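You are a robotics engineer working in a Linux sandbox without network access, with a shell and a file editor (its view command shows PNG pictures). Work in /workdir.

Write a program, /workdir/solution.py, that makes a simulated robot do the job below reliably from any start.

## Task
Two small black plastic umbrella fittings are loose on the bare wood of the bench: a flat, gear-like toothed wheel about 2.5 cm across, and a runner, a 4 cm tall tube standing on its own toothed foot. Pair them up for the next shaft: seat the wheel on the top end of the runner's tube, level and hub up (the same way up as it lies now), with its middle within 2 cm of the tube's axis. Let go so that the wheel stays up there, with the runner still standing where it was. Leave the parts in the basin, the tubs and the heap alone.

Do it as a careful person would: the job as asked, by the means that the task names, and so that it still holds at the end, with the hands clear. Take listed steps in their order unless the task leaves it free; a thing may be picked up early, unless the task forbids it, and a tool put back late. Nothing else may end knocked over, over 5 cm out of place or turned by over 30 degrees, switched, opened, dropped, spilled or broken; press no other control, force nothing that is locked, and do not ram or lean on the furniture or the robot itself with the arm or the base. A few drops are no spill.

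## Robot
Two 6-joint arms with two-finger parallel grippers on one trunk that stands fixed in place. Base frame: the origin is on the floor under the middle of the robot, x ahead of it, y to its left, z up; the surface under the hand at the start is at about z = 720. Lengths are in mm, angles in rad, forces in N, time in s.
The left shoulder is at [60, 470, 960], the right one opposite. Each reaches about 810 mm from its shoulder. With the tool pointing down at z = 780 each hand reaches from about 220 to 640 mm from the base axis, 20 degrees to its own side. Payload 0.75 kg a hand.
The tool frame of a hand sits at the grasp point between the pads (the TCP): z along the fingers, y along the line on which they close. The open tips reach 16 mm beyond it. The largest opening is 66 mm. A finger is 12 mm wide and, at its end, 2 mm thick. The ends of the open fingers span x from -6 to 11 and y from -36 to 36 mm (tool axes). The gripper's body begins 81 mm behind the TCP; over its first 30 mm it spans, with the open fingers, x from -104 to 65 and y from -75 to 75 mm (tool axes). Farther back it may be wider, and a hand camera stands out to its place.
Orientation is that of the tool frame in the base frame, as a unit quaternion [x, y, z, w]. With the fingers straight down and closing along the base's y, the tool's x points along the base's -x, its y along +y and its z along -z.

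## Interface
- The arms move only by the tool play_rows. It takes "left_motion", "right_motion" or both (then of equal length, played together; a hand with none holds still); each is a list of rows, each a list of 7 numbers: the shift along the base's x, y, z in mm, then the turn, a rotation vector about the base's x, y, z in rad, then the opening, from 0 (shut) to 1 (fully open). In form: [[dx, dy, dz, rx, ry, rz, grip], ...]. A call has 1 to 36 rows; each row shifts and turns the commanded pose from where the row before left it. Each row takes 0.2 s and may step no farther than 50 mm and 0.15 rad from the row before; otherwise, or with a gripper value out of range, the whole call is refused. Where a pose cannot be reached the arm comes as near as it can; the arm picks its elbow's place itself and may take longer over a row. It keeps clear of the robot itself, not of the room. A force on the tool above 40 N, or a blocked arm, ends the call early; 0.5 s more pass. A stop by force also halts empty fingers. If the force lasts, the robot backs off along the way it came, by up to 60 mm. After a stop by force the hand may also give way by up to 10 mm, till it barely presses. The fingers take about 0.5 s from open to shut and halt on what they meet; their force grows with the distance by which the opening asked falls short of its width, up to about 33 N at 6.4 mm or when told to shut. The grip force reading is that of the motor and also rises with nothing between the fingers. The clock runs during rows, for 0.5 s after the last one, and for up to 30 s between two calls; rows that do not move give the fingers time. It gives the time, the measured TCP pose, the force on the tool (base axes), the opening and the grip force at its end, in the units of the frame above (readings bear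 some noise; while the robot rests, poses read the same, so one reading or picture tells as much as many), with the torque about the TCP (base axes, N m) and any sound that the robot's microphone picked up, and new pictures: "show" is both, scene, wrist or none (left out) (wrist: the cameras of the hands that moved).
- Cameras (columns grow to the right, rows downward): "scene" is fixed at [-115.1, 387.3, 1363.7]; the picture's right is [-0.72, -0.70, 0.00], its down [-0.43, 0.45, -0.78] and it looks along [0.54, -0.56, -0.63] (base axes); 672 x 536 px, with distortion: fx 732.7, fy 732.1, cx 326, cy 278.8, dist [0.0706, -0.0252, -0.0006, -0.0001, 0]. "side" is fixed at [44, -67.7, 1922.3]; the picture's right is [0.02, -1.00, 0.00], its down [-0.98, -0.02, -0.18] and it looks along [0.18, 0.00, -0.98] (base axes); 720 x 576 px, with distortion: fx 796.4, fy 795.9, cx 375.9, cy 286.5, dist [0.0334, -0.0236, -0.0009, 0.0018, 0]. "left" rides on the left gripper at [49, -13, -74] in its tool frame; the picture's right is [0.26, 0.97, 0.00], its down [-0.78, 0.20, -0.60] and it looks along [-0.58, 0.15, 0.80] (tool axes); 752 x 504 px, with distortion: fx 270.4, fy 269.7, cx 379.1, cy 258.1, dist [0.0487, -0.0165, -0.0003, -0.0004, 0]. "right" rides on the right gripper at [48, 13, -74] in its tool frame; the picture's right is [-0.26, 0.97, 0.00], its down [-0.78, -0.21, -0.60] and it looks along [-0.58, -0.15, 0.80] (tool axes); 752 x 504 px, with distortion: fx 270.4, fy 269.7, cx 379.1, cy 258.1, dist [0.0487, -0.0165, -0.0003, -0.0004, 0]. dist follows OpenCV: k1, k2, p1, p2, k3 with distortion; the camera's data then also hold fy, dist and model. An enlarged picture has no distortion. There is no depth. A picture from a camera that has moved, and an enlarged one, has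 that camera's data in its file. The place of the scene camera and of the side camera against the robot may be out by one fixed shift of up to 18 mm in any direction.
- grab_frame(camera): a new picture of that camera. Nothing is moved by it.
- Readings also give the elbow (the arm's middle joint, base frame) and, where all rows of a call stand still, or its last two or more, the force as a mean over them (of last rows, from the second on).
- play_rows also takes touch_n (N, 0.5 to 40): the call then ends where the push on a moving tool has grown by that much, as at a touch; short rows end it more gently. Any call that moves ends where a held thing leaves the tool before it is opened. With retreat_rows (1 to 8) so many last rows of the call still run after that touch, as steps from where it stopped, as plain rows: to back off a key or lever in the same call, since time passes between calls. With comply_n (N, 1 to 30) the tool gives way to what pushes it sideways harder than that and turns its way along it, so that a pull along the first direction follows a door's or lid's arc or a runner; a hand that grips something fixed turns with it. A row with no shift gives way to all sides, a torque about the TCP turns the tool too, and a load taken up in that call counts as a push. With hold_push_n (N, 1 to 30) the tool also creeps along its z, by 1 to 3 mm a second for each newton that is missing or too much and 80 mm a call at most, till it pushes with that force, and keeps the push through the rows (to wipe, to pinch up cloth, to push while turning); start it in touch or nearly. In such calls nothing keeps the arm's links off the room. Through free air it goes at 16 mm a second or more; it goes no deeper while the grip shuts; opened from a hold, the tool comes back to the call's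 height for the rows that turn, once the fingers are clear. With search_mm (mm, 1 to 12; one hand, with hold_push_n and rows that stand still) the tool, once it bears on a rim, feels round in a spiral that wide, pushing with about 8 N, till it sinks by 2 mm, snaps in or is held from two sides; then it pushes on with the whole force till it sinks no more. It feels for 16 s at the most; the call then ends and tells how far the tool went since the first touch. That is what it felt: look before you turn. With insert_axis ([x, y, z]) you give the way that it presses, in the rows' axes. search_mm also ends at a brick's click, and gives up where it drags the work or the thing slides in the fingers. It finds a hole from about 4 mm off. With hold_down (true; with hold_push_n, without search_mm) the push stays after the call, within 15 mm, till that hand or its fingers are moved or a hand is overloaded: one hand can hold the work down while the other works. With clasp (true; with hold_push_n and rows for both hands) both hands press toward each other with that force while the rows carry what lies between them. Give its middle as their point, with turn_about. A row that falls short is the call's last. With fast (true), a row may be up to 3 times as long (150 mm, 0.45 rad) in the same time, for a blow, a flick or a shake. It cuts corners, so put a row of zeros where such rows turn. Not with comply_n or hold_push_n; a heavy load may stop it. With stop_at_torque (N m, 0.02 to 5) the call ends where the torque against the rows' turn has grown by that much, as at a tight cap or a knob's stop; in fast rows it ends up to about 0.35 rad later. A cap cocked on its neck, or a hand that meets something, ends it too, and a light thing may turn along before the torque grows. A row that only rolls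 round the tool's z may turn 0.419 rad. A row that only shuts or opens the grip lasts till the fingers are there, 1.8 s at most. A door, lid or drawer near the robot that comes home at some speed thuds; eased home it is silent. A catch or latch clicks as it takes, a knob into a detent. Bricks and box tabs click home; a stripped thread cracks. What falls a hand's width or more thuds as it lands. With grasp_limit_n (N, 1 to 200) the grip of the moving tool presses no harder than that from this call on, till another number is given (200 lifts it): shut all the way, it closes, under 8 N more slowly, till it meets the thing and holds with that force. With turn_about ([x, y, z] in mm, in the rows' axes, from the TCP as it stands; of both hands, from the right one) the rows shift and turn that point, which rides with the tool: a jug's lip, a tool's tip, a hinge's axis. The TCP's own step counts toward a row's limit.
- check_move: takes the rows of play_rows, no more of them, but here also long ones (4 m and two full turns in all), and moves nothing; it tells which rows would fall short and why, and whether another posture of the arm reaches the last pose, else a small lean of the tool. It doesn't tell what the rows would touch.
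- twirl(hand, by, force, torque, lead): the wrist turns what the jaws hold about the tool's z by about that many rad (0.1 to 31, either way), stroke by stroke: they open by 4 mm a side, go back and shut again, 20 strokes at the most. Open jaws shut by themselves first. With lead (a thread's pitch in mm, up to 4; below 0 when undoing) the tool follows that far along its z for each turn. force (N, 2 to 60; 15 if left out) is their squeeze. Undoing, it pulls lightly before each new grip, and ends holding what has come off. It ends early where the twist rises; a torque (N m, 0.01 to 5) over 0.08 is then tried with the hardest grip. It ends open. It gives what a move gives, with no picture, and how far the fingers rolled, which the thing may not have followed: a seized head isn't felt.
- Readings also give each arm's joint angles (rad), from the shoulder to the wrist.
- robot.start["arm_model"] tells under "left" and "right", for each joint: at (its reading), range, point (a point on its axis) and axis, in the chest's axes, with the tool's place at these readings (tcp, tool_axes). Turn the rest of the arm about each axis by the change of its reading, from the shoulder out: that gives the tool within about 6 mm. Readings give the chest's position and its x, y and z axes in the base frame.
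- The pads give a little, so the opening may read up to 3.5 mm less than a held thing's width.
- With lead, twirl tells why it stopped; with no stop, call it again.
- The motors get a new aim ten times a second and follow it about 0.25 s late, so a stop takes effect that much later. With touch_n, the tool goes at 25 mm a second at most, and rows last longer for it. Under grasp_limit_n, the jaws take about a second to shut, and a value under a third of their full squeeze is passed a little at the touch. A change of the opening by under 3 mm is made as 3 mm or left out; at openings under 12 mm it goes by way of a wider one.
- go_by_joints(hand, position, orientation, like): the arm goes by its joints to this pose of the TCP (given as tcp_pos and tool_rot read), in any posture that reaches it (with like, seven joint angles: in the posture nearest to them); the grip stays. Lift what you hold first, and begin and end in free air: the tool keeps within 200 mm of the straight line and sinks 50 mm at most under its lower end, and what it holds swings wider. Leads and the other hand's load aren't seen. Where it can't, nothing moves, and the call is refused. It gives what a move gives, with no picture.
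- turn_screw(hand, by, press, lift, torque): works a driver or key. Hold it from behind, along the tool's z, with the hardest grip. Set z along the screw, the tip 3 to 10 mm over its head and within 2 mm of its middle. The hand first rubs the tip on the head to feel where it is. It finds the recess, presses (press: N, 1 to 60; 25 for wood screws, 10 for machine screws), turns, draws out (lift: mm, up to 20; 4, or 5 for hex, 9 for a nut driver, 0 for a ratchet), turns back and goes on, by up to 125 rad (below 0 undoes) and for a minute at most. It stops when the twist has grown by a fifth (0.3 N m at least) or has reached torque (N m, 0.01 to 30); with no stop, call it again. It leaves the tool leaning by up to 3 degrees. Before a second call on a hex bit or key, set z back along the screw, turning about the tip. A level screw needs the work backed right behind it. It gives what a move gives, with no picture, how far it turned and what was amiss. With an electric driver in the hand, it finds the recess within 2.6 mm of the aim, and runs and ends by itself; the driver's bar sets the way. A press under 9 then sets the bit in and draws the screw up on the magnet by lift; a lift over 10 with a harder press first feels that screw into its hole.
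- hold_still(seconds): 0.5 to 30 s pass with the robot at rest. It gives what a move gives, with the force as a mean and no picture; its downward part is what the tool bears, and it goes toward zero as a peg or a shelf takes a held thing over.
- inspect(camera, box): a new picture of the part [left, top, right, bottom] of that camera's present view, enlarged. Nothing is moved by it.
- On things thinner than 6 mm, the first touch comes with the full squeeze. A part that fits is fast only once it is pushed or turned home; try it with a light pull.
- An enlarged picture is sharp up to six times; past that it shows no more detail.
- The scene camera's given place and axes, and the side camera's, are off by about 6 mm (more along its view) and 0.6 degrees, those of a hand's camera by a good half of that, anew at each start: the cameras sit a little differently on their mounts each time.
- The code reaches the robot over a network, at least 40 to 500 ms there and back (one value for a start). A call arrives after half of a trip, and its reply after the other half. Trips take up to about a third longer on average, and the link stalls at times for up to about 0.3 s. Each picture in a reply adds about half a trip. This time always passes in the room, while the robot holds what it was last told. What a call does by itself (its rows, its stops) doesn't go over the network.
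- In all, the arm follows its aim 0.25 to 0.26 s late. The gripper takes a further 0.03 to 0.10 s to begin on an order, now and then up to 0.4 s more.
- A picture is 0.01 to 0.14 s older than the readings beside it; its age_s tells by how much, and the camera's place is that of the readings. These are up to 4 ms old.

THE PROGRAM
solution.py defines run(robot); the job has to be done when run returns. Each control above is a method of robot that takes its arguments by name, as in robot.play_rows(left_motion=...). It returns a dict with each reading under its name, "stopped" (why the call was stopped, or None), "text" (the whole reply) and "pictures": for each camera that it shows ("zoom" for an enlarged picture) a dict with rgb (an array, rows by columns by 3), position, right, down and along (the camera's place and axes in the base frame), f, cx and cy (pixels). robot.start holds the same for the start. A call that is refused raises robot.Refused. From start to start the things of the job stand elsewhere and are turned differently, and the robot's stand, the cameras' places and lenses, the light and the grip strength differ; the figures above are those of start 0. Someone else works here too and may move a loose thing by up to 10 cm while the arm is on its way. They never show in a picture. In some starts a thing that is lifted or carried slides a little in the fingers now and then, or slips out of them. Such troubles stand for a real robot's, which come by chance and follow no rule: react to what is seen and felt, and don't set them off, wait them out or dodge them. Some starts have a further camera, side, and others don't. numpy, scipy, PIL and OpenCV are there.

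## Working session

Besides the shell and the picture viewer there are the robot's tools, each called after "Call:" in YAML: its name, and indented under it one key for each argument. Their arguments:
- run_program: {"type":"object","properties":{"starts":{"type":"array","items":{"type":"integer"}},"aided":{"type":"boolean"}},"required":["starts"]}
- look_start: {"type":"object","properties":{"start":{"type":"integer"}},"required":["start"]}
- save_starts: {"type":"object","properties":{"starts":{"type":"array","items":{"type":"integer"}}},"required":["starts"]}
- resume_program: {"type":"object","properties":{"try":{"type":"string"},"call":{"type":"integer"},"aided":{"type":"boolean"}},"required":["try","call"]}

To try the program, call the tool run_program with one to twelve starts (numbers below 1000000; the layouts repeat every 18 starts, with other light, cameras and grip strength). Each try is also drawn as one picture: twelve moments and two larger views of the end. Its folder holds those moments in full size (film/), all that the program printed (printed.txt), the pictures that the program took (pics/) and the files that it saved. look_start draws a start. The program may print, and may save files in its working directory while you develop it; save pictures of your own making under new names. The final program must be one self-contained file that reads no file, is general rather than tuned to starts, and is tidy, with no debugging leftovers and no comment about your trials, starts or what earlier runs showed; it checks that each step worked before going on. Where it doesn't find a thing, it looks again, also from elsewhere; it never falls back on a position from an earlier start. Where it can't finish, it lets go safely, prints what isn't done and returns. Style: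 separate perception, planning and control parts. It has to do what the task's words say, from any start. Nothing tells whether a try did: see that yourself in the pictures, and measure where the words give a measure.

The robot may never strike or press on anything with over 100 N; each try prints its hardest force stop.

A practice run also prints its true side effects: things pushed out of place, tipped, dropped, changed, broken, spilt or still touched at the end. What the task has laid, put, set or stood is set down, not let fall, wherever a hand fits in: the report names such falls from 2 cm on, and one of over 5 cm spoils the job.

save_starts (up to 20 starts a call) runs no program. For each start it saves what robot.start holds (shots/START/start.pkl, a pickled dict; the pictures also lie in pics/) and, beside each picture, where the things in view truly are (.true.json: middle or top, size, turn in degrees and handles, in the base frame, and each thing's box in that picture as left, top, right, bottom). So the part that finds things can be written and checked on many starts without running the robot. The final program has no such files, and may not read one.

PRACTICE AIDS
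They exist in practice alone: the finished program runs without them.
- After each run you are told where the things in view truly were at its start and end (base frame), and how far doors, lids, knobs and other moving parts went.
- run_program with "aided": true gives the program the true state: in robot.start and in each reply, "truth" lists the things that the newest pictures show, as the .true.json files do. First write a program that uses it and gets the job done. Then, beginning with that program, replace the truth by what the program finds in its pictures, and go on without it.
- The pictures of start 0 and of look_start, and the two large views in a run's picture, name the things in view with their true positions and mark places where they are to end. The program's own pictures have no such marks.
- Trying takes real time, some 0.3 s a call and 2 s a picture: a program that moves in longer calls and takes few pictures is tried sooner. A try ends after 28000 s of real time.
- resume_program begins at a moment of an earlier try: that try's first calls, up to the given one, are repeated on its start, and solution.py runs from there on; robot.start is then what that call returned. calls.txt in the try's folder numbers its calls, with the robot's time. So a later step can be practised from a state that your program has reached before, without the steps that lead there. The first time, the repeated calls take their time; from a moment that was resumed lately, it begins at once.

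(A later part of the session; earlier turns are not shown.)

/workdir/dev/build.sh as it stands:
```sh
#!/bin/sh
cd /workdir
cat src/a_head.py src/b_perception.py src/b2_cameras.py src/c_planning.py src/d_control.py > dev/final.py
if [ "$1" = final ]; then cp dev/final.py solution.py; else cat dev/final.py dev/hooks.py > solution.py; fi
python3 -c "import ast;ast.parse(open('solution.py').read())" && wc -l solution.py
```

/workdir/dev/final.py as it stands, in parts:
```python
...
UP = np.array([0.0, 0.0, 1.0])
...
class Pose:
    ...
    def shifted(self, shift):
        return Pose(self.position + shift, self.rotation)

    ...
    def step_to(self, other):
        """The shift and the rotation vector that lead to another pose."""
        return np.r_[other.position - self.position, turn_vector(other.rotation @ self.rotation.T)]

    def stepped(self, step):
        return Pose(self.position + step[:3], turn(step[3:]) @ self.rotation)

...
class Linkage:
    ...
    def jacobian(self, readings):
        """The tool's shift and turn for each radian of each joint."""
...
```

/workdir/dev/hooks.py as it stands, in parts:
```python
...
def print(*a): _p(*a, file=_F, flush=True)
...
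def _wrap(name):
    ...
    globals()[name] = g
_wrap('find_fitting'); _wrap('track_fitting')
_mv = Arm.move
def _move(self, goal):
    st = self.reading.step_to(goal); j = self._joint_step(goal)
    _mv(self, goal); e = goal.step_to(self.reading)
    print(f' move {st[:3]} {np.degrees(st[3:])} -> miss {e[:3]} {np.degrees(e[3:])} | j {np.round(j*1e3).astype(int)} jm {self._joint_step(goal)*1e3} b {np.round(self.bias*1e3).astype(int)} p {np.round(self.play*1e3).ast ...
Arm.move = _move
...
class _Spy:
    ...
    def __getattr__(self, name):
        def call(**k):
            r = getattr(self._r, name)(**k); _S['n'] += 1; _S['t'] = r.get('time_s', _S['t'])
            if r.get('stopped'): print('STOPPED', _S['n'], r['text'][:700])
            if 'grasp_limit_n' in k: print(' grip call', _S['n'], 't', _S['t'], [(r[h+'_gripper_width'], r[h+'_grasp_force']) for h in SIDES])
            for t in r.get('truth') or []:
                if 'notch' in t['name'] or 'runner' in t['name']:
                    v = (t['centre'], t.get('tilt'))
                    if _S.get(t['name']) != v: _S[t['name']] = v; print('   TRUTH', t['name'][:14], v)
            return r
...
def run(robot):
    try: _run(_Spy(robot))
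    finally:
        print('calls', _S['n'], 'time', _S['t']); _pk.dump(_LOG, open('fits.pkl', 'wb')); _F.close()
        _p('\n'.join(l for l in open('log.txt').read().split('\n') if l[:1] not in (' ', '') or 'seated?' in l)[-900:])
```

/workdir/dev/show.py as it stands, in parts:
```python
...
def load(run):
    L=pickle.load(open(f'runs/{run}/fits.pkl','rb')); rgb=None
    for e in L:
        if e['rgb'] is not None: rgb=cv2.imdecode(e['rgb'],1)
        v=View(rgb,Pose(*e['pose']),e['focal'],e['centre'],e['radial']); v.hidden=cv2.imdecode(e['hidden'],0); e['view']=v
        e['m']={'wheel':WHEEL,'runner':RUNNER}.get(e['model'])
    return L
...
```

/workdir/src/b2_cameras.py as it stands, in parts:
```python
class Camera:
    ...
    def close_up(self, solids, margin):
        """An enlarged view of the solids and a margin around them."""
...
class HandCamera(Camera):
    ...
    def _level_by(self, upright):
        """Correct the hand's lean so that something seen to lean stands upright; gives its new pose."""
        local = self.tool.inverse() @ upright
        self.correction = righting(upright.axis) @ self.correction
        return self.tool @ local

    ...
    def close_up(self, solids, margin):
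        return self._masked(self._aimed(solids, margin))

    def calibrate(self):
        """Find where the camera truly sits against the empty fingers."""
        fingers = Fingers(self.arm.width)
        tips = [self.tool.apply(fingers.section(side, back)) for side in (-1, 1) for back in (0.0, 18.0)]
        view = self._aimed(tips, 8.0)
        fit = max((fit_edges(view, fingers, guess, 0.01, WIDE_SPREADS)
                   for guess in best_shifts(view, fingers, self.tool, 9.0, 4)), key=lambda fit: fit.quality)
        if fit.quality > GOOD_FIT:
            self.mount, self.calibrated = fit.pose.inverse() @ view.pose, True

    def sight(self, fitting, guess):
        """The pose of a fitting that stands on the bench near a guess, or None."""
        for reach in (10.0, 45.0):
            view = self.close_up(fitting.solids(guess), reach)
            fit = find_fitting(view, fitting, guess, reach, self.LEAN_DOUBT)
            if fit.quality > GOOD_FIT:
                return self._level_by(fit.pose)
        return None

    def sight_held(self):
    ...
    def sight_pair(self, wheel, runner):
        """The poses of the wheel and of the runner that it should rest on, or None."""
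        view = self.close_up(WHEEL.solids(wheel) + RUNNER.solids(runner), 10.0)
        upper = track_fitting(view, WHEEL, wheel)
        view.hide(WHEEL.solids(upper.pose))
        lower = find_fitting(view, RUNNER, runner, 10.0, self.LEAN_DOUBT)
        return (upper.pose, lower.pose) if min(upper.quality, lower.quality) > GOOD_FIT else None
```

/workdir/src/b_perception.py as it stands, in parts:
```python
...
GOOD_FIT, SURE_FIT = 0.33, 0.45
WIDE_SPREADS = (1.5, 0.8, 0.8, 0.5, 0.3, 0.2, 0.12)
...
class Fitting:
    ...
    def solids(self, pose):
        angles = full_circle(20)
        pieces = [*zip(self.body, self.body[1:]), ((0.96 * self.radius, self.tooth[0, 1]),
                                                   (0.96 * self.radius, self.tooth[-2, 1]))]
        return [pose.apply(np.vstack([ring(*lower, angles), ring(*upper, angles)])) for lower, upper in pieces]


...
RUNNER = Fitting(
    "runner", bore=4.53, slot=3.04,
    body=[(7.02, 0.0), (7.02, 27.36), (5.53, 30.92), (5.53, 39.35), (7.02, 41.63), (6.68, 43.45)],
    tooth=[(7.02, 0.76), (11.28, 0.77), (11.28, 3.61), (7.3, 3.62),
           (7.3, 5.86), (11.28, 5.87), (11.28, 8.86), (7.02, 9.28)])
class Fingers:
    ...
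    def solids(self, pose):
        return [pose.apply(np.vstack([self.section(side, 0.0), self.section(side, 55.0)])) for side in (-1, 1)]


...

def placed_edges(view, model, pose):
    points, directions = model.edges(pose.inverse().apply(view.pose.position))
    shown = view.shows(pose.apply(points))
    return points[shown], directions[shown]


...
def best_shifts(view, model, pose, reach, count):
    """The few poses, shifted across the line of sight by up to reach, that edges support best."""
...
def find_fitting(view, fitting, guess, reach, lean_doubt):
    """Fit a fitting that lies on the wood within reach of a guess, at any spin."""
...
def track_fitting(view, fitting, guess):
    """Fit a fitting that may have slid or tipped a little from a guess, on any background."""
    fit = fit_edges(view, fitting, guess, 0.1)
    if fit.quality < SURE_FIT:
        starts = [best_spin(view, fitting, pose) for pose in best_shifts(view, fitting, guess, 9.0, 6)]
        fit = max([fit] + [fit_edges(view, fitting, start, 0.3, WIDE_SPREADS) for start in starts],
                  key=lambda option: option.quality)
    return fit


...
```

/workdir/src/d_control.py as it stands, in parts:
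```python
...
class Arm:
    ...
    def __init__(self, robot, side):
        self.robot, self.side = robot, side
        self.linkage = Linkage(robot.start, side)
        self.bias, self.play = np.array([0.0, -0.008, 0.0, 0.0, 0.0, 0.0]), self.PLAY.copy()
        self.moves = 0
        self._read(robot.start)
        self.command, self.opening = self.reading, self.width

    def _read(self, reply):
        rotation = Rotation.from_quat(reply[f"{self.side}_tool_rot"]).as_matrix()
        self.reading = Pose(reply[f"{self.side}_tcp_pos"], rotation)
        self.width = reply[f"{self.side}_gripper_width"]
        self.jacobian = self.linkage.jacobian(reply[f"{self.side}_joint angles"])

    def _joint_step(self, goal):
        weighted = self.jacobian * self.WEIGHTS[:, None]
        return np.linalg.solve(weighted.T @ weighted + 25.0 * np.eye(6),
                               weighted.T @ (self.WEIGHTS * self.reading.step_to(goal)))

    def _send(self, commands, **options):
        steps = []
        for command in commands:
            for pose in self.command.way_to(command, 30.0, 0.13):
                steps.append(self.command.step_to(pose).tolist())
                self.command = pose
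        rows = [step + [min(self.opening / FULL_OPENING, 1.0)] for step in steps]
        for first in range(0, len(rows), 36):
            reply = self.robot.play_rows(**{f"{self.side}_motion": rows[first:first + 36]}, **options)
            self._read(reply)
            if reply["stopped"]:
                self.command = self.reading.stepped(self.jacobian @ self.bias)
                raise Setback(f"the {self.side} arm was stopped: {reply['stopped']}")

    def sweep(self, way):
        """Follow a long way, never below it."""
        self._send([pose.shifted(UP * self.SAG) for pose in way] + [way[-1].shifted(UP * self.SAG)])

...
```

View /workdir/dev/a.png

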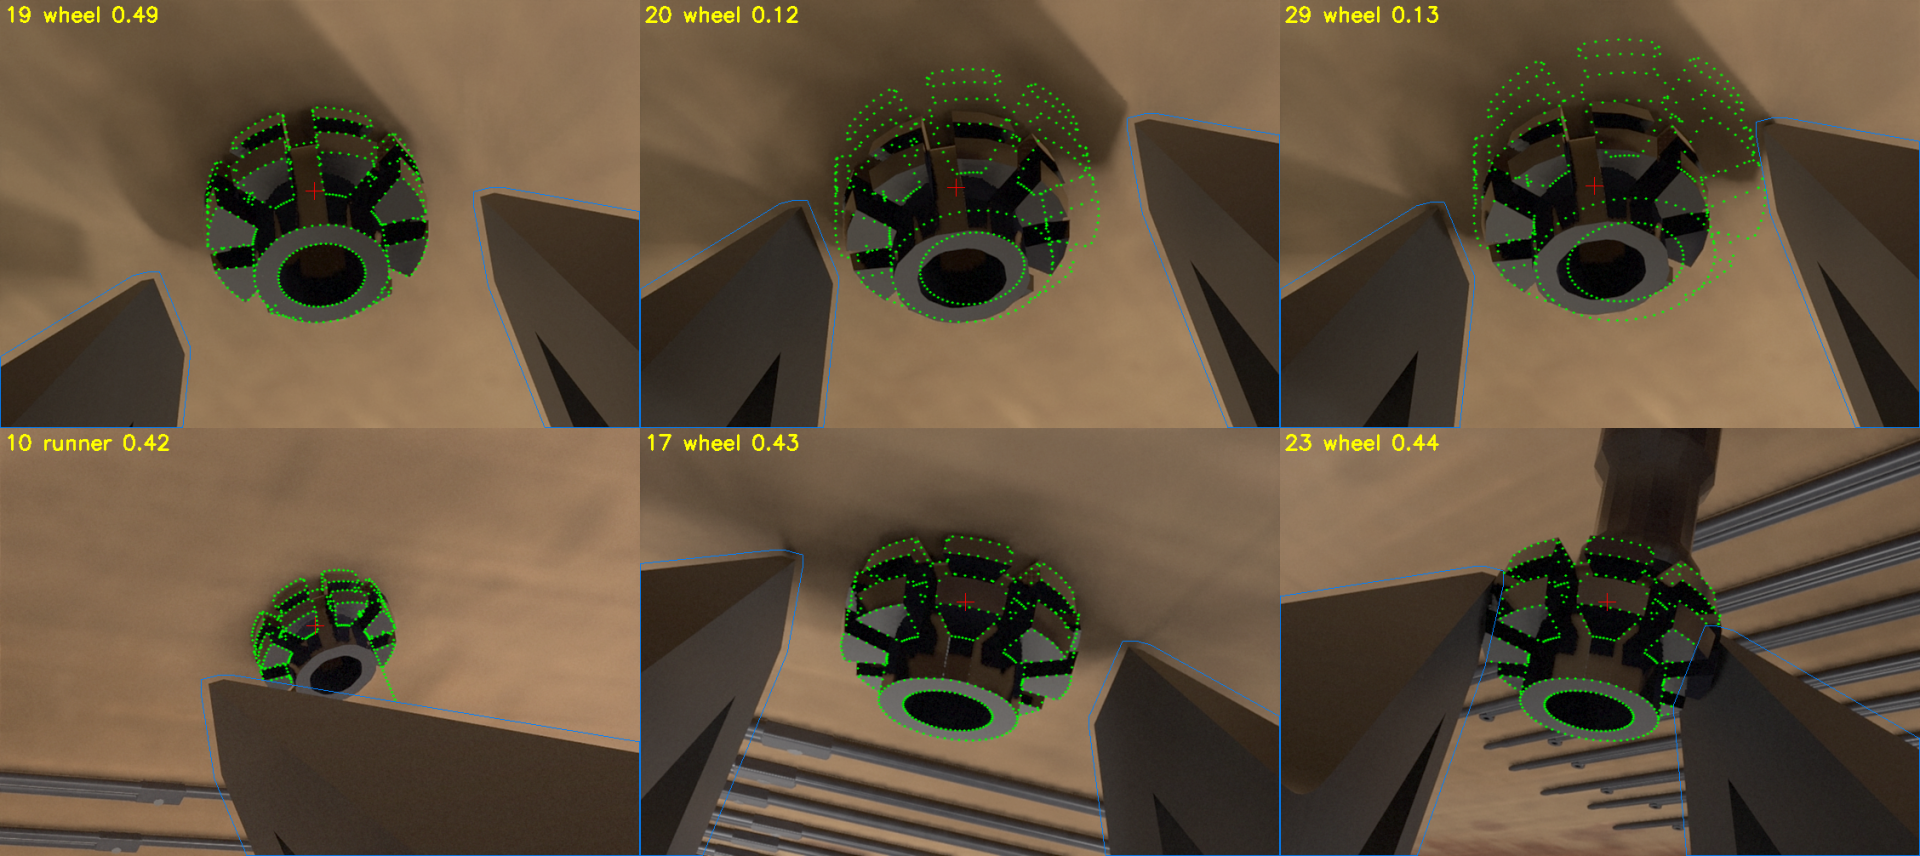

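```bash
cd /workdir; python3 - <<'E'
s=open('src/b2_cameras.py').read()
s=s.replace('''        for reach in (10.0, 45.0):
            view = self.close_up(fitting.solids(guess), reach)
            fit = find_fitting(view, fitting, guess, reach, self.LEAN_DOUBT)
            if fit.quality > GOOD_FIT:
                return self._level_by(fit.pose)
        return None
''','''        view = self.close_up(fitting.solids(guess), 10.0)
        fit = fit_edges(view, fitting, guess, self.LEAN_DOUBT, WIDE_SPREADS)
        if fit.quality < SURE_FIT:
            fit = best_fit([fit, find_fitting(view, fitting, guess, 10.0, self.LEAN_DOUBT)])
        if fit.quality < GOOD_FIT:
            fit = find_fitting(self.close_up(fitting.solids(guess), 45.0), fitting, guess, 45.0, self.LEAN_DOUBT)
        return self._level_by(fit.pose) if fit.quality > GOOD_FIT else None
''')
s=s.replace('''        fit = max((fit_edges(view, fingers, guess, 0.01, WIDE_SPREADS)
                   for guess in best_shifts(view, fingers, self.tool, 9.0, 4)), key=lambda fit: fit.quality)
''','''        fit = best_fit(fit_edges(view, fingers, guess, 0.01, WIDE_SPREADS)
                       for guess in best_shifts(view, fingers, self.tool, 9.0, 4))
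''')
s=s.replace("lower = find_fitting(view, RUNNER, runner, 10.0, self.LEAN_DOUBT)","lower = track_fitting(view, RUNNER, runner)")
open('src/b2_cameras.py','w').write(s)
s=open('src/b_perception.py').read()
s=s.replace('''def placed_edges(''','''def best_fit(fits):
    return max(fits, key=lambda fit: fit.quality)


def placed_edges(''')
s=s.replace('''        fit = max([fit] + [fit_edges(view, fitting, start, 0.3, WIDE_SPREADS) for start in starts],
                  key=lambda option: option.quality)
''','''        fit = best_fit([fit] + [fit_edges(view, fitting, start, 0.3, WIDE_SPREADS) for start in starts])
''')
open('src/b_perception.py','w').write(s)
s=open('src/d_control.py').read()
s=s.replace('''        self.command, self.opening = self.reading, self.width
''','''        self.command, self.opening = self.reading, self.width
        self.command_known = False
''')
s=s.replace('''        self.jacobian = self.linkage.jacobian(reply[f"{self.side}_joint angles"])
''','''        self.joints = reply[f"{self.side}_joint angles"]
        self.jacobian = self.linkage.jacobian(self.joints)
''')
s=s.replace('''                self.command = self.reading.stepped(self.jacobian @ self.bias)
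''','''                self.command, self.command_known = self.reading.stepped(self.jacobian @ self.bias), False
''')
s=s.replace('''        """Follow a long way, never below it."""
''','''        """Follow a long way through free air, never below it."""
        if not self.command_known:
            self._reset_command(way[0].shifted(UP * self.SAG))
''')
s=s.replace('''    def sweep(self, way):''','''    def _reset_command(self, pose):
        """Rows only add to the command, so it is given outright whenever it isn't known."""
        try:
            reply = self.robot.go_by_joints(hand=self.side, position=pose.position.tolist(), like=list(self.joints),
                                            orientation=Rotation.from_matrix(pose.rotation).as_quat().tolist())
        except self.robot.Refused:
            return
        self._read(reply)
        self.command, self.command_known = pose, True

    def sweep(self, way):''')
open('src/d_control.py','w').write(s)
s=open('dev/hooks.py').read()
s=s.replace("_wrap('find_fitting'); _wrap('track_fitting')","""_wrap('find_fitting'); _wrap('track_fitting')
_fe = fit_edges; _wrap('fit_edges'); _fe_logged = fit_edges
import sys as _sys
def fit_edges(*a):
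    return (_fe_logged if _sys._getframe(1).f_code.co_name == 'sight' else _fe)(*a)
_MOVES = []""")
s=s.replace("    _mv(self, goal); e =","    r0 = self.reading; c0 = self.command; J0 = self.jacobian; _mv(self, goal); _MOVES.append(dict(side=self.side, need=j, lag=self._joint_step(self.command), miss=self._joint_step(goal), q=self.joints, J=self.jacobian, J0=J0, step=st, cart=goal.step_to(self.reading), lagc=self.reading.step_to(self.command), t=_S['t'])); e =")
s=s.replace("_F.close()","_F.close(); _pk.dump(_MOVES, open('moves.pkl', 'wb'))")
s=s.replace("            if r.get('stopped')","            if name == 'go_by_joints': print(' gbj', k['position'], r[k['hand']+'_tcp_pos'], r['text'][:200].replace('\\n',' '))\n            if r.get('stopped')")
open('dev/hooks.py','w').write(s)
E
dev/build.sh
```

```text
1265 solution.py
```

Call:
run_program:
  starts: [2,9,3]
  aided: true

```text
start 2: the program ran to its end; ended at 83 s after 56 calls; force stops 0; side effects: none; picture: runs/011_start2/film.png
truly, at the start (base frame, mm): fallen notch middle [454.0, 1.0, 726.0], turned 168.0 degrees; upright runner in the heap middle [488.0, -56.0, 742.0], turned 125.0 degrees; spare end of the long tie wire middle [525.0, -246.0, 720.0], turned to -0.0 degrees (shut -130.0, open 130.0); spare end of the long tie wire middle [525.0, -229.0, 720.0], turned to 0.0 degrees (shut -130.0, open 130.0); stretcher middle [528.0, -61.0, 721.0], turned to 0.0 degrees (shut 0.0, open 165.0); stretcher middle [546.0, -65.0, 721.0], turned to 0.0 degrees (shut 0.0, open 165.0); stretcher middle [562.0, -69.0, 721.0], turned to 0.0 degrees (shut 0.0, open 165.0); stretcher middle [580.0, -61.0, 721.0], turned to 0.0 degrees (shut 0.0, open 165.0); stretcher middle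 [596.0, -65.0, 721.0], turned to 0.0 degrees (shut 0.0, open 165.0); stretcher middle [614.0, -69.0, 721.0], turned to 0.0 degrees (shut 0.0, open 165.0); stretcher middle [630.0, -61.0, 721.0], turned to 0.0 degrees (shut 0.0, open 165.0); handle of the blue end nippers middle [554.0, -493.0, 725.0], turned to 15.0 degrees (shut 0.0, open 15.0); stretcher middle [648.0, -65.0, 721.0], turned to 0.0 degrees (shut 0.0, open 165.0); white tub middle [750.0, -310.0, 753.0], turned -90.0 degrees; blue end nippers middle [572.0, -500.0, 725.0], turned -118.0 degrees; umbrella rib middle [525.0, 84.0, 721.0], turned -90.0 degrees
truly, at the end (base frame, mm): fallen notch middle [423.0, -84.0, 770.0], turned 150.0 degrees; upright runner in the heap middle [424.0, -83.0, 742.0], turned 131.0 degrees; handle of the blue end nippers middle [554.0, -493.0, 725.0], turned to 15.0 degrees (shut 0.0, open 15.0); blue end nippers middle [572.0, -500.0, 725.0], turned -118.0 degrees; threaded umbrella rib middle [337.0, 672.0, 722.0], turned 95.0 degrees; threaded umbrella rib middle [332.0, 672.0, 722.0], turned 95.0 degrees; threaded umbrella rib middle [327.0, 671.0, 722.0], turned 95.0 degrees; threaded umbrella rib middle [322.0, 671.0, 722.0], turned 95.0 degrees; threaded umbrella rib middle [317.0, 670.0, 722.0], turned 95.0 degrees; threaded umbrella rib middle [313.0, 670.0, 722.0], turned 95.0 degrees; threaded umbrella rib middle [308.0, 669.0, 722.0], turned 95.0 degrees; threaded umbrella rib middle [303.0, 669.0, 722.0], turned 95.0 degrees; umbrella handle middle [687.0, 341.0, 732.0], turned -177.0 degrees; green tub middle [720.0, -440.0, 753.0], turned -90.0 degrees; yellow tub middle [720.0, -570.0, 753.0], turned -90.0 degrees; umbrella rib middle [525.0, 84.0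, 721.0], turned -90.0 degrees
truly, parts that move: spare end of the long tie wire turns from -130 (shut) to 130 (open) degrees: -0 at the start, -0 to -0 on the way, -0 at the end; spare end of the long tie wire turns from -130 (shut) to 130 (open) degrees: 0 at the start, 0 to 0 on the way, 0 at the end; stretcher turns from 0 (shut) to 165 (open) degrees: 0 at the start, 0 to 0 on the way, 0 at the end; stretcher turns from 0 (shut) to 165 (open) degrees: 0 at the start, 0 to 0 on the way, 0 at the end; stretcher turns from 0 (shut) to 165 (open) degrees: 0 at the start, 0 to 0 on the way, 0 at the end; stretcher turns from 0 (shut) to 165 (open) degrees: 0 at the start, 0 to 0 on the way, 0 at the end; stretcher turns from 0 (shut) to 165 (open) degrees: 0 at the start, 0 to 0 on the way, 0 at the end; stretcher turns from 0 (shut) to 165 (open) degrees: 0 at the start, 0 to 0 on the way, 0 at the end
plan right tilt 24 cost 1.9 swivel -30 [448.5  -2.6 720. ] [482.6 -59.9 720. ] clutter 0
Trying again: the runner isn't where it was.
 seated? [-0.9 -0.1 -0. ] 0.24839566015767867
The wheel is seated on the runner.
calls 56 time 82.7

start 9: the program ran to its end; ended at 99 s after 71 calls; force stops 0; side effects: none; picture: runs/011_start9/film.png
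truly, at the start (base frame, mm): fallen notch middle [526.0, 190.0, 726.0], turned -74.0 degrees; upright runner in the heap middle [553.0, -185.0, 742.0], turned 164.0 degrees; umbrella rib middle [575.0, 83.0, 721.0], turned -90.0 degrees; umbrella rib middle [593.0, 79.0, 721.0], turned -90.0 degrees; spare end of the long tie wire middle [575.0, -229.0, 720.0], turned to 0.0 degrees (shut -130.0, open 130.0); spare end of the tie wire of the set middle [356.0, 402.0, 721.0], turned -175.0 degrees; umbrella rib middle [609.0, 75.0, 721.0], turned -90.0 degrees; spare end of the long tie wire middle [575.0, -264.0, 720.0], turned 91.0 degrees; spare end of the tie wire of the set middle [339.0, 400.0, 721.0], turned to -0.0 degrees (shut -130.0, open 130.0); spare end of the long tie wire middle [595.0, -229.0, 720.0], turned to 0.0 degrees (shut -130.0, open 130.0); spare end of the tie wire of the set middle [323.0, 399.0, 721.0], turned to -0.0 degrees (shut -130.0, open 130.0); umbrella rib middle [627.0, 83.0, 721.0], turned -90.0 degrees; spare end of the long tie wire middle [595.0, -246.0, 720.0], turned to -0.0 degrees (shut -130.0, open 130.0); stretcher middle [578.0, -61.0, 721.0], turned to 0.0 degrees (shut 0.0, open 165.0); spare end of the long tie wire middle [615.0, -229.0, 720.0], turned to 0.0 degrees (shut -130.0, open 130.0); umbrella rib middle [643.0, 79.0, 721.0], turned -90.0 degrees
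truly, at the end (base frame, mm): fallen notch middle [553.0, -184.0, 770.0], turned -79.0 degrees; upright runner in the heap middle [553.0, -185.0, 742.0], turned 164.0 degrees; spare end of the long tie wire middle [577.0, -361.0, 720.0], turned -89.0 degrees; spare end of the long tie wire middle [597.0, -361.0, 720.0], turned -89.0 degrees; handle of the blue end nippers middle [604.0, -493.0, 725.0], turned to 15.0 degrees (shut 0.0, open 15.0); spare end of the long tie wire middle [617.0, -361.0, 720.0], turned -89.0 degrees; threaded umbrella rib middle [358.0, 669.0, 722.0], turned 95.0 degrees; threaded umbrella rib middle [363.0, 670.0, 722.0], turned 95.0 degrees; threaded umbrella rib middle [353.0, 669.0, 722.0], turned 95.0 degrees; threaded umbrella rib middle [368.0, 670.0, 722.0], turned 95.0 degrees; threaded umbrella rib middle [373.0, 671.0, 722.0], turned 95.0 degrees; threaded umbrella rib middle [377.0, 671.0, 722.0], turned 95.0 degrees; threaded umbrella rib middle [382.0, 671.0, 722.0], turned 95.0 degrees; spare end of the long tie wire middle [575.0, -264.0, 720.0], turned 91.0 degrees; threaded umbrella rib middle [387.0, 672.0, 722.0], turned 95.0 degrees; blue end nippers middle [622.0, -500.0, 725.0], turned -118.0 degrees
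truly, parts that move: spare end of the long tie wire turns from -130 (shut) to 130 (open) degrees: 0 at the start, 0 to 0 on the way, 0 at the end; spare end of the tie wire of the set turns from -130 (shut) to 130 (open) degrees: -0 at the start, -0 to -0 on the way, -0 at the end; spare end of the long tie wire turns from -130 (shut) to 130 (open) degrees: 0 at the start, 0 to 0 on the way, 0 at the end; spare end of the tie wire of the set turns from -130 (shut) to 130 (open) degrees: -0 at the start, -0 to -0 on the way, -0 at the end; spare end of the long tie wire turns from -130 (shut) to 130 (open) degrees: -0 at the start, -0 to -0 on the way, -0 at the end; stretcher turns from 0 (shut) to 165 (open) degrees: 0 at the start, 0 to 0 on the way, 0 at the end; spare end of the long tie wire turns from -130 (shut) to 130 (open) degrees: 0 at the start, 0 to 0 on the way, 0 at the end; spare end of the long tie wire turns from -130 (shut) to 130 (open) degrees: -0 at the start, -0 to -0 on the way, -0 at the end
plan left tilt 18 cost 0.2 swivel -30 [525.4 206.9 720. ] [ 549.1 -184.3  720. ] clutter 0
plan right tilt 18 cost 0.0 swivel 0 [386.5   9.7 720.9] [ 549.5 -194.3  727.9] clutter 0
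 seated? [ 0.8  0.6 -0. ] 0.14374307920228444
The wheel is seated on the runner.
calls 71 time 98.6

start 3: the program ran to its end; ended at 59 s after 51 calls; force stops 0; side effects: none; picture: runs/011_start3/film.png
truly, at the start (base frame, mm): fallen notch middle [344.0, 147.0, 726.0], turned 114.0 degrees; upright runner in the heap middle [501.0, 2.0, 742.0], turned 28.0 degrees; stretcher middle [528.0, -61.0, 721.0], turned to 0.0 degrees (shut 0.0, open 165.0); spare end of the tie wire of the set middle [306.0, 402.0, 721.0], turned -175.0 degrees; spare end of the tie wire of the set middle [289.0, 400.0, 721.0], turned to -0.0 degrees (shut -130.0, open 130.0); stretcher middle [546.0, -65.0, 721.0], turned to 0.0 degrees (shut 0.0, open 165.0); spare end of the tie wire of the set middle [273.0, 399.0, 721.0], turned to -0.0 degrees (shut -130.0, open 130.0); stretcher middle [562.0, -69.0, 721.0], turned to 0.0 degrees (shut 0.0, open 165.0); stretcher middle [580.0, -61.0, 721.0], turned to 0.0 degrees (shut 0.0, open 165.0); stretcher middle [596.0, -65.0, 721.0], turned to 0.0 degrees (shut 0.0, open 165.0); umbrella rib middle [525.0, 83.0, 721.0], turned -90.0 degrees; stretcher middle [614.0, -69.0, 721.0], turned to 0.0 degrees (shut 0.0, open 165.0); umbrella rib middle [543.0, 79.0, 721.0], turned -90.0 degrees; stretcher middle [630.0, -61.0, 721.0], turned to 0.0 degrees (shut 0.0, open 165.0); umbrella rib middle [559.0, 75.0, 721.0], turned -90.0 degrees; umbrella rib middle [577.0, 83.0, 721.0], turned -90.0 degrees
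truly, at the end (base frame, mm): fallen notch middle [502.0, 1.0, 770.0], turned 176.0 degrees; upright runner in the heap middle [502.0, 1.0, 742.0], turned 28.0 degrees; spare end of the tie wire of the set middle [306.0, 402.0, 721.0], turned -175.0 degrees; spare end of the tie wire of the set middle [289.0, 400.0, 721.0], turned to -0.0 degrees (shut -130.0, open 130.0); spare end of the tie wire of the set middle [273.0, 399.0, 721.0], turned to -0.0 degrees (shut -130.0, open 130.0); handle of the blue end nippers middle [554.0, -493.0, 725.0], turned to 15.0 degrees (shut 0.0, open 15.0); blue end nippers middle [572.0, -500.0, 725.0], turned -118.0 degrees; threaded umbrella rib middle [337.0, 672.0, 722.0], turned 95.0 degrees; threaded umbrella rib middle [332.0, 671.0, 722.0], turned 95.0 degrees; threaded umbrella rib middle [327.0, 671.0, 722.0], turned 95.0 degrees; threaded umbrella rib middle [323.0, 671.0, 722.0], turned 95.0 degrees; threaded umbrella rib middle [318.0, 670.0, 722.0], turned 95.0 degrees; threaded umbrella rib middle [313.0, 670.0, 722.0], turned 95.0 degrees; threaded umbrella rib middle [308.0, 669.0, 722.0], turned 95.0 degrees; threaded umbrella rib middle [303.0, 669.0, 722.0], turned 95.0 degrees; umbrella handle middle [687.0, 340.0, 732.0], turned -177.0 degrees
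truly, parts that move: stretcher turns from 0 (shut) to 165 (open) degrees: 0 at the start, 0 to 0 on the way, 0 at the end; spare end of the tie wire of the set turns from -130 (shut) to 130 (open) degrees: -0 at the start, -0 to -0 on the way, -0 at the end; stretcher turns from 0 (shut) to 165 (open) degrees: 0 at the start, 0 to 0 on the way, 0 at the end; spare end of the tie wire of the set turns from -130 (shut) to 130 (open) degrees: -0 at the start, -0 to -0 on the way, -0 at the end; stretcher turns from 0 (shut) to 165 (open) degrees: 0 at the start, 0 to 0 on the way, 0 at the end; stretcher turns from 0 (shut) to 165 (open) degrees: 0 at the start, 0 to 0 on the way, 0 at the end; stretcher turns from 0 (shut) to 165 (open) degrees: 0 at the start, 0 to 0 on the way, 0 at the end; stretcher turns from 0 (shut) to 165 (open) degrees: 0 at the start, 0 to 0 on the way, 0 at the end
plan left tilt 24 cost 0.9 swivel -61 [329.9 163.3 720. ] [490.9  14.5 720. ] clutter 0
 seated? [ 0.3 -0.6 -0.1] 0.12841982299483204
The wheel is seated on the runner.
calls 51 time 58.6
```

```bash
cd /workdir; cat > dev/an_moves.py <<'E'
import pickle,sys,glob,numpy as np
np.set_printoptions(precision=1,suppress=True,linewidth=220)
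f=lambda a:' '.join('%4.0f'%x for x in a)
for r in sys.argv[1:]:
    print(r)
    for m in pickle.load(open(f'runs/{r}/moves.pkl','rb')):
        print(m['side'][0],'%5.1f'%m['t'],'q',f(np.array(m['q'])[[1,3,4,5]]*57.3),'| did',f((m['need']-m['miss'])*1e3),'| lag',f(m['lag']*1e3),'| miss',f(m['miss']*1e3),'|',m['cart'][:3])
E
python3 dev/an_moves.py 011_start2 011_start9 011_start3; grep gbj runs/011_start2/log.txt | cut -c1-300
```

```text
011_start2
r  25.6 q   52   68   -9   42 | did  -78  129  -47  148 -104 -125 | lag   -3   -4  -17   -1   -3   -1 | miss    0  -22   -5   -6   -2    4 | [ -4.5  -4.7 -14.7]
r  28.1 q   54   65  -10   41 | did   -3   28  -43  -12  -23    6 | lag   -4   -4  -19    1   -1    0 | miss   -1    3   -7    9    6   -5 | [-0.1 -0.7 -0.2]
r  30.6 q   55   65  -10   39 | did    1   23   -1    1  -21   14 | lag   -0   -2  -23    7    4   -7 | miss   -1    4   -8    5    6  -13 | [-0.3 -0.5  0.4]
r  33.4 q   56   64  -10   40 | did    0   18  -23   -1   10   -8 | lag   -4   -6  -11    4   -2   -7 | miss   -2   -3   11    1   -9   -2 | [0.4 1.5 1. ]
r  39.9 q   50   63   -8   48 | did   -2 -117   17   26  120  -30 | lag    1  -58   -5    1    1   -4 | miss    2  -22   16   -6  -15    3 | [-0.7 -1.6 -9.4]
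r  52.4 q   43   75   -1   43 | did   -0  -26   -8   -3   18    2 | lag   -1  -50  -12    5    4   -7 | miss    0    6    5    3    4   -3 | [2.7 1.9 5.5]
r  58.6 q   37   90  -19   40 | did  -21  -26   52  -17  -66   13 | lag   -4  -49    9   -6  -13    2 | miss    1    7   -1   -7  -10    5 | [-0.7 -1.2  2.7]
r  62.0 q   38   89  -19   38 | did    1   28   -6  -13  -26   20 | lag   -1  -10   -4   -9  -12    2 | miss   -1   -2    3   -4   -2   -1 | [-0.4  0.8 -0.3]
r  65.4 q   39   90  -20   37 | did   -2    5   15   -7  -20    4 | lag   -0   -4    3  -11   -6    8 | miss    1    5   -8   -4    5    6 | [-0.9 -1.   0.3]
r  68.7 q   39   89  -20   38 | did    1    1  -16   -7   18   -2 | lag   -2  -17   -2   -3  -12   -1 | miss   -1   -0    6    6  -10    0 | [0.7 0.2 1.4]
r  72.2 q   39   90  -21   37 | did    0    6   15   -6  -23   18 | lag   -4   -3    3    8   -9  -10 | miss   -1    4   -6    8    2  -15 | [-0.5 -0.7  0.6]
r  77.2 q   36   90  -18   39 | did   -1  -50   -6   29   47  -30 | lag   -0  -49   -7    2   -0   -8 | miss    1   -3    4   -4    4   -1 | [ 0.8  1.5 -0.3]
011_start9
l  20.7 q   43   84   21   39 | did   25  157  -67   99  -94  -54 | lag    3   -8   -4    7  -11   -8 | miss    0  -25    7    3  -10   -4 | [ -3.9   1.9 -11.9]
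l  22.7 q   44   85   22   36 | did   -1    8    7   17  -55  -27 | lag   -1   -9    8    8  -15   -9 | miss   -0    2   -2   -0   -0    0 | [-0.7  0.1  0.1]
l  24.7 q   45   85   22   34 | did   -1   26   -1   11  -24  -19 | lag   -2   -9   -3    2  -14   -1 | miss   -0    1   -3   -5    2    7 | [-0.8 -0.2 -0.3]
l  26.7 q   46   85   23   34 | did   -1    9   -0    6  -11   -3 | lag    1   -6   -7   -7  -11    7 | miss    1    3   -4   -6    3    4 | [-0.3  0.1  0.6]
l  32.9 q   39   84   19   41 | did   -2 -128   18  -69  113   82 | lag    2  -50   -5   -4    0    5 | miss    1   -9    3    3   -6   -3 | [-0.9  1.4 -4.5]
l  38.8 q   43   84   -8   32 | did   -7  128  -45   -7  -98    1 | lag   -1  -12    1   -9  -16    9 | miss    1   -0    2   -6   -0    5 | [ 0.5 -0.5  0.7]
l  40.6 q   46   83   -9   30 | did    0   38   -4  -19  -37   20 | lag    2   -8   -5   -1  -10   -1 | miss    0    3   -3    7    4   -8 | [ 0.8 -0.1  1.5]
l  49.0 q   40   83   -8   36 | did   -2 -129   20   35  115  -36 | lag    3  -53   -6    5    4   -8 | miss    2   -8    2   -0   -1   -3 | [ 0.3  1.2 -4.1]
r  67.4 q   48   76    6   40 | did  -30  135  -34   94  -78  -83 | lag    0   -6  -20   -7   -1    9 | miss    3  -23   -9  -11    1   14 | [ -4.1  -6.3 -15.3]
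r  69.4 q   49   75    5   39 | did    3   17  -25  -15  -31    9 | lag    4   -7  -16   -6   -3   14 | miss   -1    1   -1    7    1   -0 | [ 0.4 -0.2  0.5]
r  71.4 q   50   75    5   37 | did   -0   23   -1    2  -31    3 | lag    3   -6  -11    1    4    7 | miss    0    3   -0    5    8   -4 | [1.8 1.  1.8]
r  73.4 q   51   75    6   36 | did   -0   12   -1    7   -8   -6 | lag    1   -5  -12   -1    6    7 | miss   -1    2   -0   -0    4   -2 | [0.4 0.9 1.1]
r  78.7 q   44   74    4   45 | did   -0 -127   22  -15  129   26 | lag    3  -52  -15   -4    6    4 | miss    0  -14    3    1  -12   -8 | [-2.  -3.2 -8.1]
r  85.0 q   43   77    5   42 | did   -5   42  -22   24  -74  -16 | lag    1   -7  -17    3   -3    2 | miss    1    3   -3    4   -2   -3 | [-0.2 -1.5  0.8]
r  87.4 q   44   78    6   41 | did    1   23    7    5  -30   -5 | lag    4   -7   -3    1   -2    4 | miss    0    1   -3   -1   -1    1 | [-1.  -0.5 -0.7]
r  90.0 q   45   77    6   40 | did   -0   10   -3    7  -11   -8 | lag    3   -5  -19   -8   -2   12 | miss    0    2   -1   -7    0    7 | [-0.2  0.5  0.9]
r  94.2 q   42   76    6   43 | did    1  -43  -17   -1   49    3 | lag    2  -51  -15   -9    8   13 | miss   -1   -4   14   -6    2    5 | [3.2 2.9 2.1]
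011_start3
l  20.8 q   31  111   37   37 | did   70  192  -81   43 -115   -5 | lag    3   -4  -16   -1   -4    8 | miss    1  -19   -7   -4   -3    6 | [-5.6  4.  -9.2]
l  22.5 q   33  110   39   35 | did    6   33  -12   32  -46  -40 | lag    5   -2  -19    2   -2    3 | miss    2    3   -6    1    5    7 | [ 0.   1.7 -0.2]
l  24.3 q   35  109   41   34 | did    0   36   -8   36  -22  -36 | lag    0   -4  -18   -3    3    8 | miss   -1   -0   -0   -4    5    5 | [ 0.8 -0.7  0. ]
l  26.0 q   36  109   42   33 | did   -0   12   -1   13   -9  -15 | lag   -1   -1  -17   -3    5    7 | miss   -1    2   -1   -1    4    1 | [ 0.7 -0.5  0.7]
l  30.9 q   26  109   34   42 | did   -1 -184   25 -164  131  189 | lag    2  -38  -11   -3   -1   13 | miss    1   -2    5    5  -16    1 | [-1.2  0.6  0.2]
l  37.4 q   56   54   -2   48 | did   11  118 -149  -31   25   30 | lag    3   -7  -19   -5    6    4 | miss   -1   -6   -0    1    5   -7 | [-0.7 -0.4 -3.6]
l  39.7 q   57   54   -2   47 | did   -3   10   16   -2  -20    2 | lag   -1   -5   -9   -7    2    4 | miss    1    1  -10   -2    4   -2 | [-1.1  1.8 -2.6]
l  41.7 q   57   53   -2   48 | did    4    5  -18   -8   18    7 | lag    2   -5  -21   -2   -2    2 | miss   -2    0   -0    4   -7   -4 | [-1.3  0.5 -0.4]
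l  43.7 q   57   55   -2   45 | did   -2   -0   25    2  -46   -2 | lag   -2  -14   -7   -1    4    2 | miss   -0    1   -3   -0    7   -0 | [ 0.4 -0.5  0.3]
l  45.7 q   56   55   -2   46 | did    0  -15    2    2   19   -3 | lag    0  -49  -22   -2    7    5 | miss   -0   -5   -3   -1    1    2 | [-1.2  0.8 -4. ]
l  47.7 q   57   54   -2   46 | did   -1   12   -9    3   -2   -0 | lag    2   -1  -36   -4   18    4 | miss    1    6  -16   -3   14   -0 | [-0.5  1.  -0.9]
l  49.7 q   58   53   -2   47 | did    0   17  -27   -2   16    1 | lag    2   -6  -23   -6    8    6 | miss    0   -3    9   -1   -5    1 | [ 0.7 -0.7  0.6]
l  53.2 q   57   51   -2   50 | did    0  -30  -19    1   49   -0 | lag    0  -54  -19   -1   12    1 | miss   -0  -14   18    0   -4   -2 | [ 1.3 -1.5 -2.7]
 gbj [339.9, 98.3, 1021.8] [338.2, 100.2, 1015.8] time_s: 1.0 left_tcp_pos: [338.2, 100.2, 1015.8] left_tool_rot: [0.0, 1.0, 0.011, -0.008] left_ft_force: [-13.3, 18.5, -7.6] left_ft_torque: [-0.3, -0.2, 0.03] left_gripper_width: 66.0 left_grasp_forc
 gbj [483.5, -255.3, 944.2] [481.2, -256.5, 935.1] time_s: 6.6 left_tcp_pos: [379.9, 419.3, 946.7] left_tool_rot: [-0.001, 1.0, 0.004, -0.018] left_ft_force: [14.8, -2.2, 1.0] left_ft_torque: [-0.05, 0.33, 0.1] left_gripper_width: 66.0 left_grasp_forc
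```

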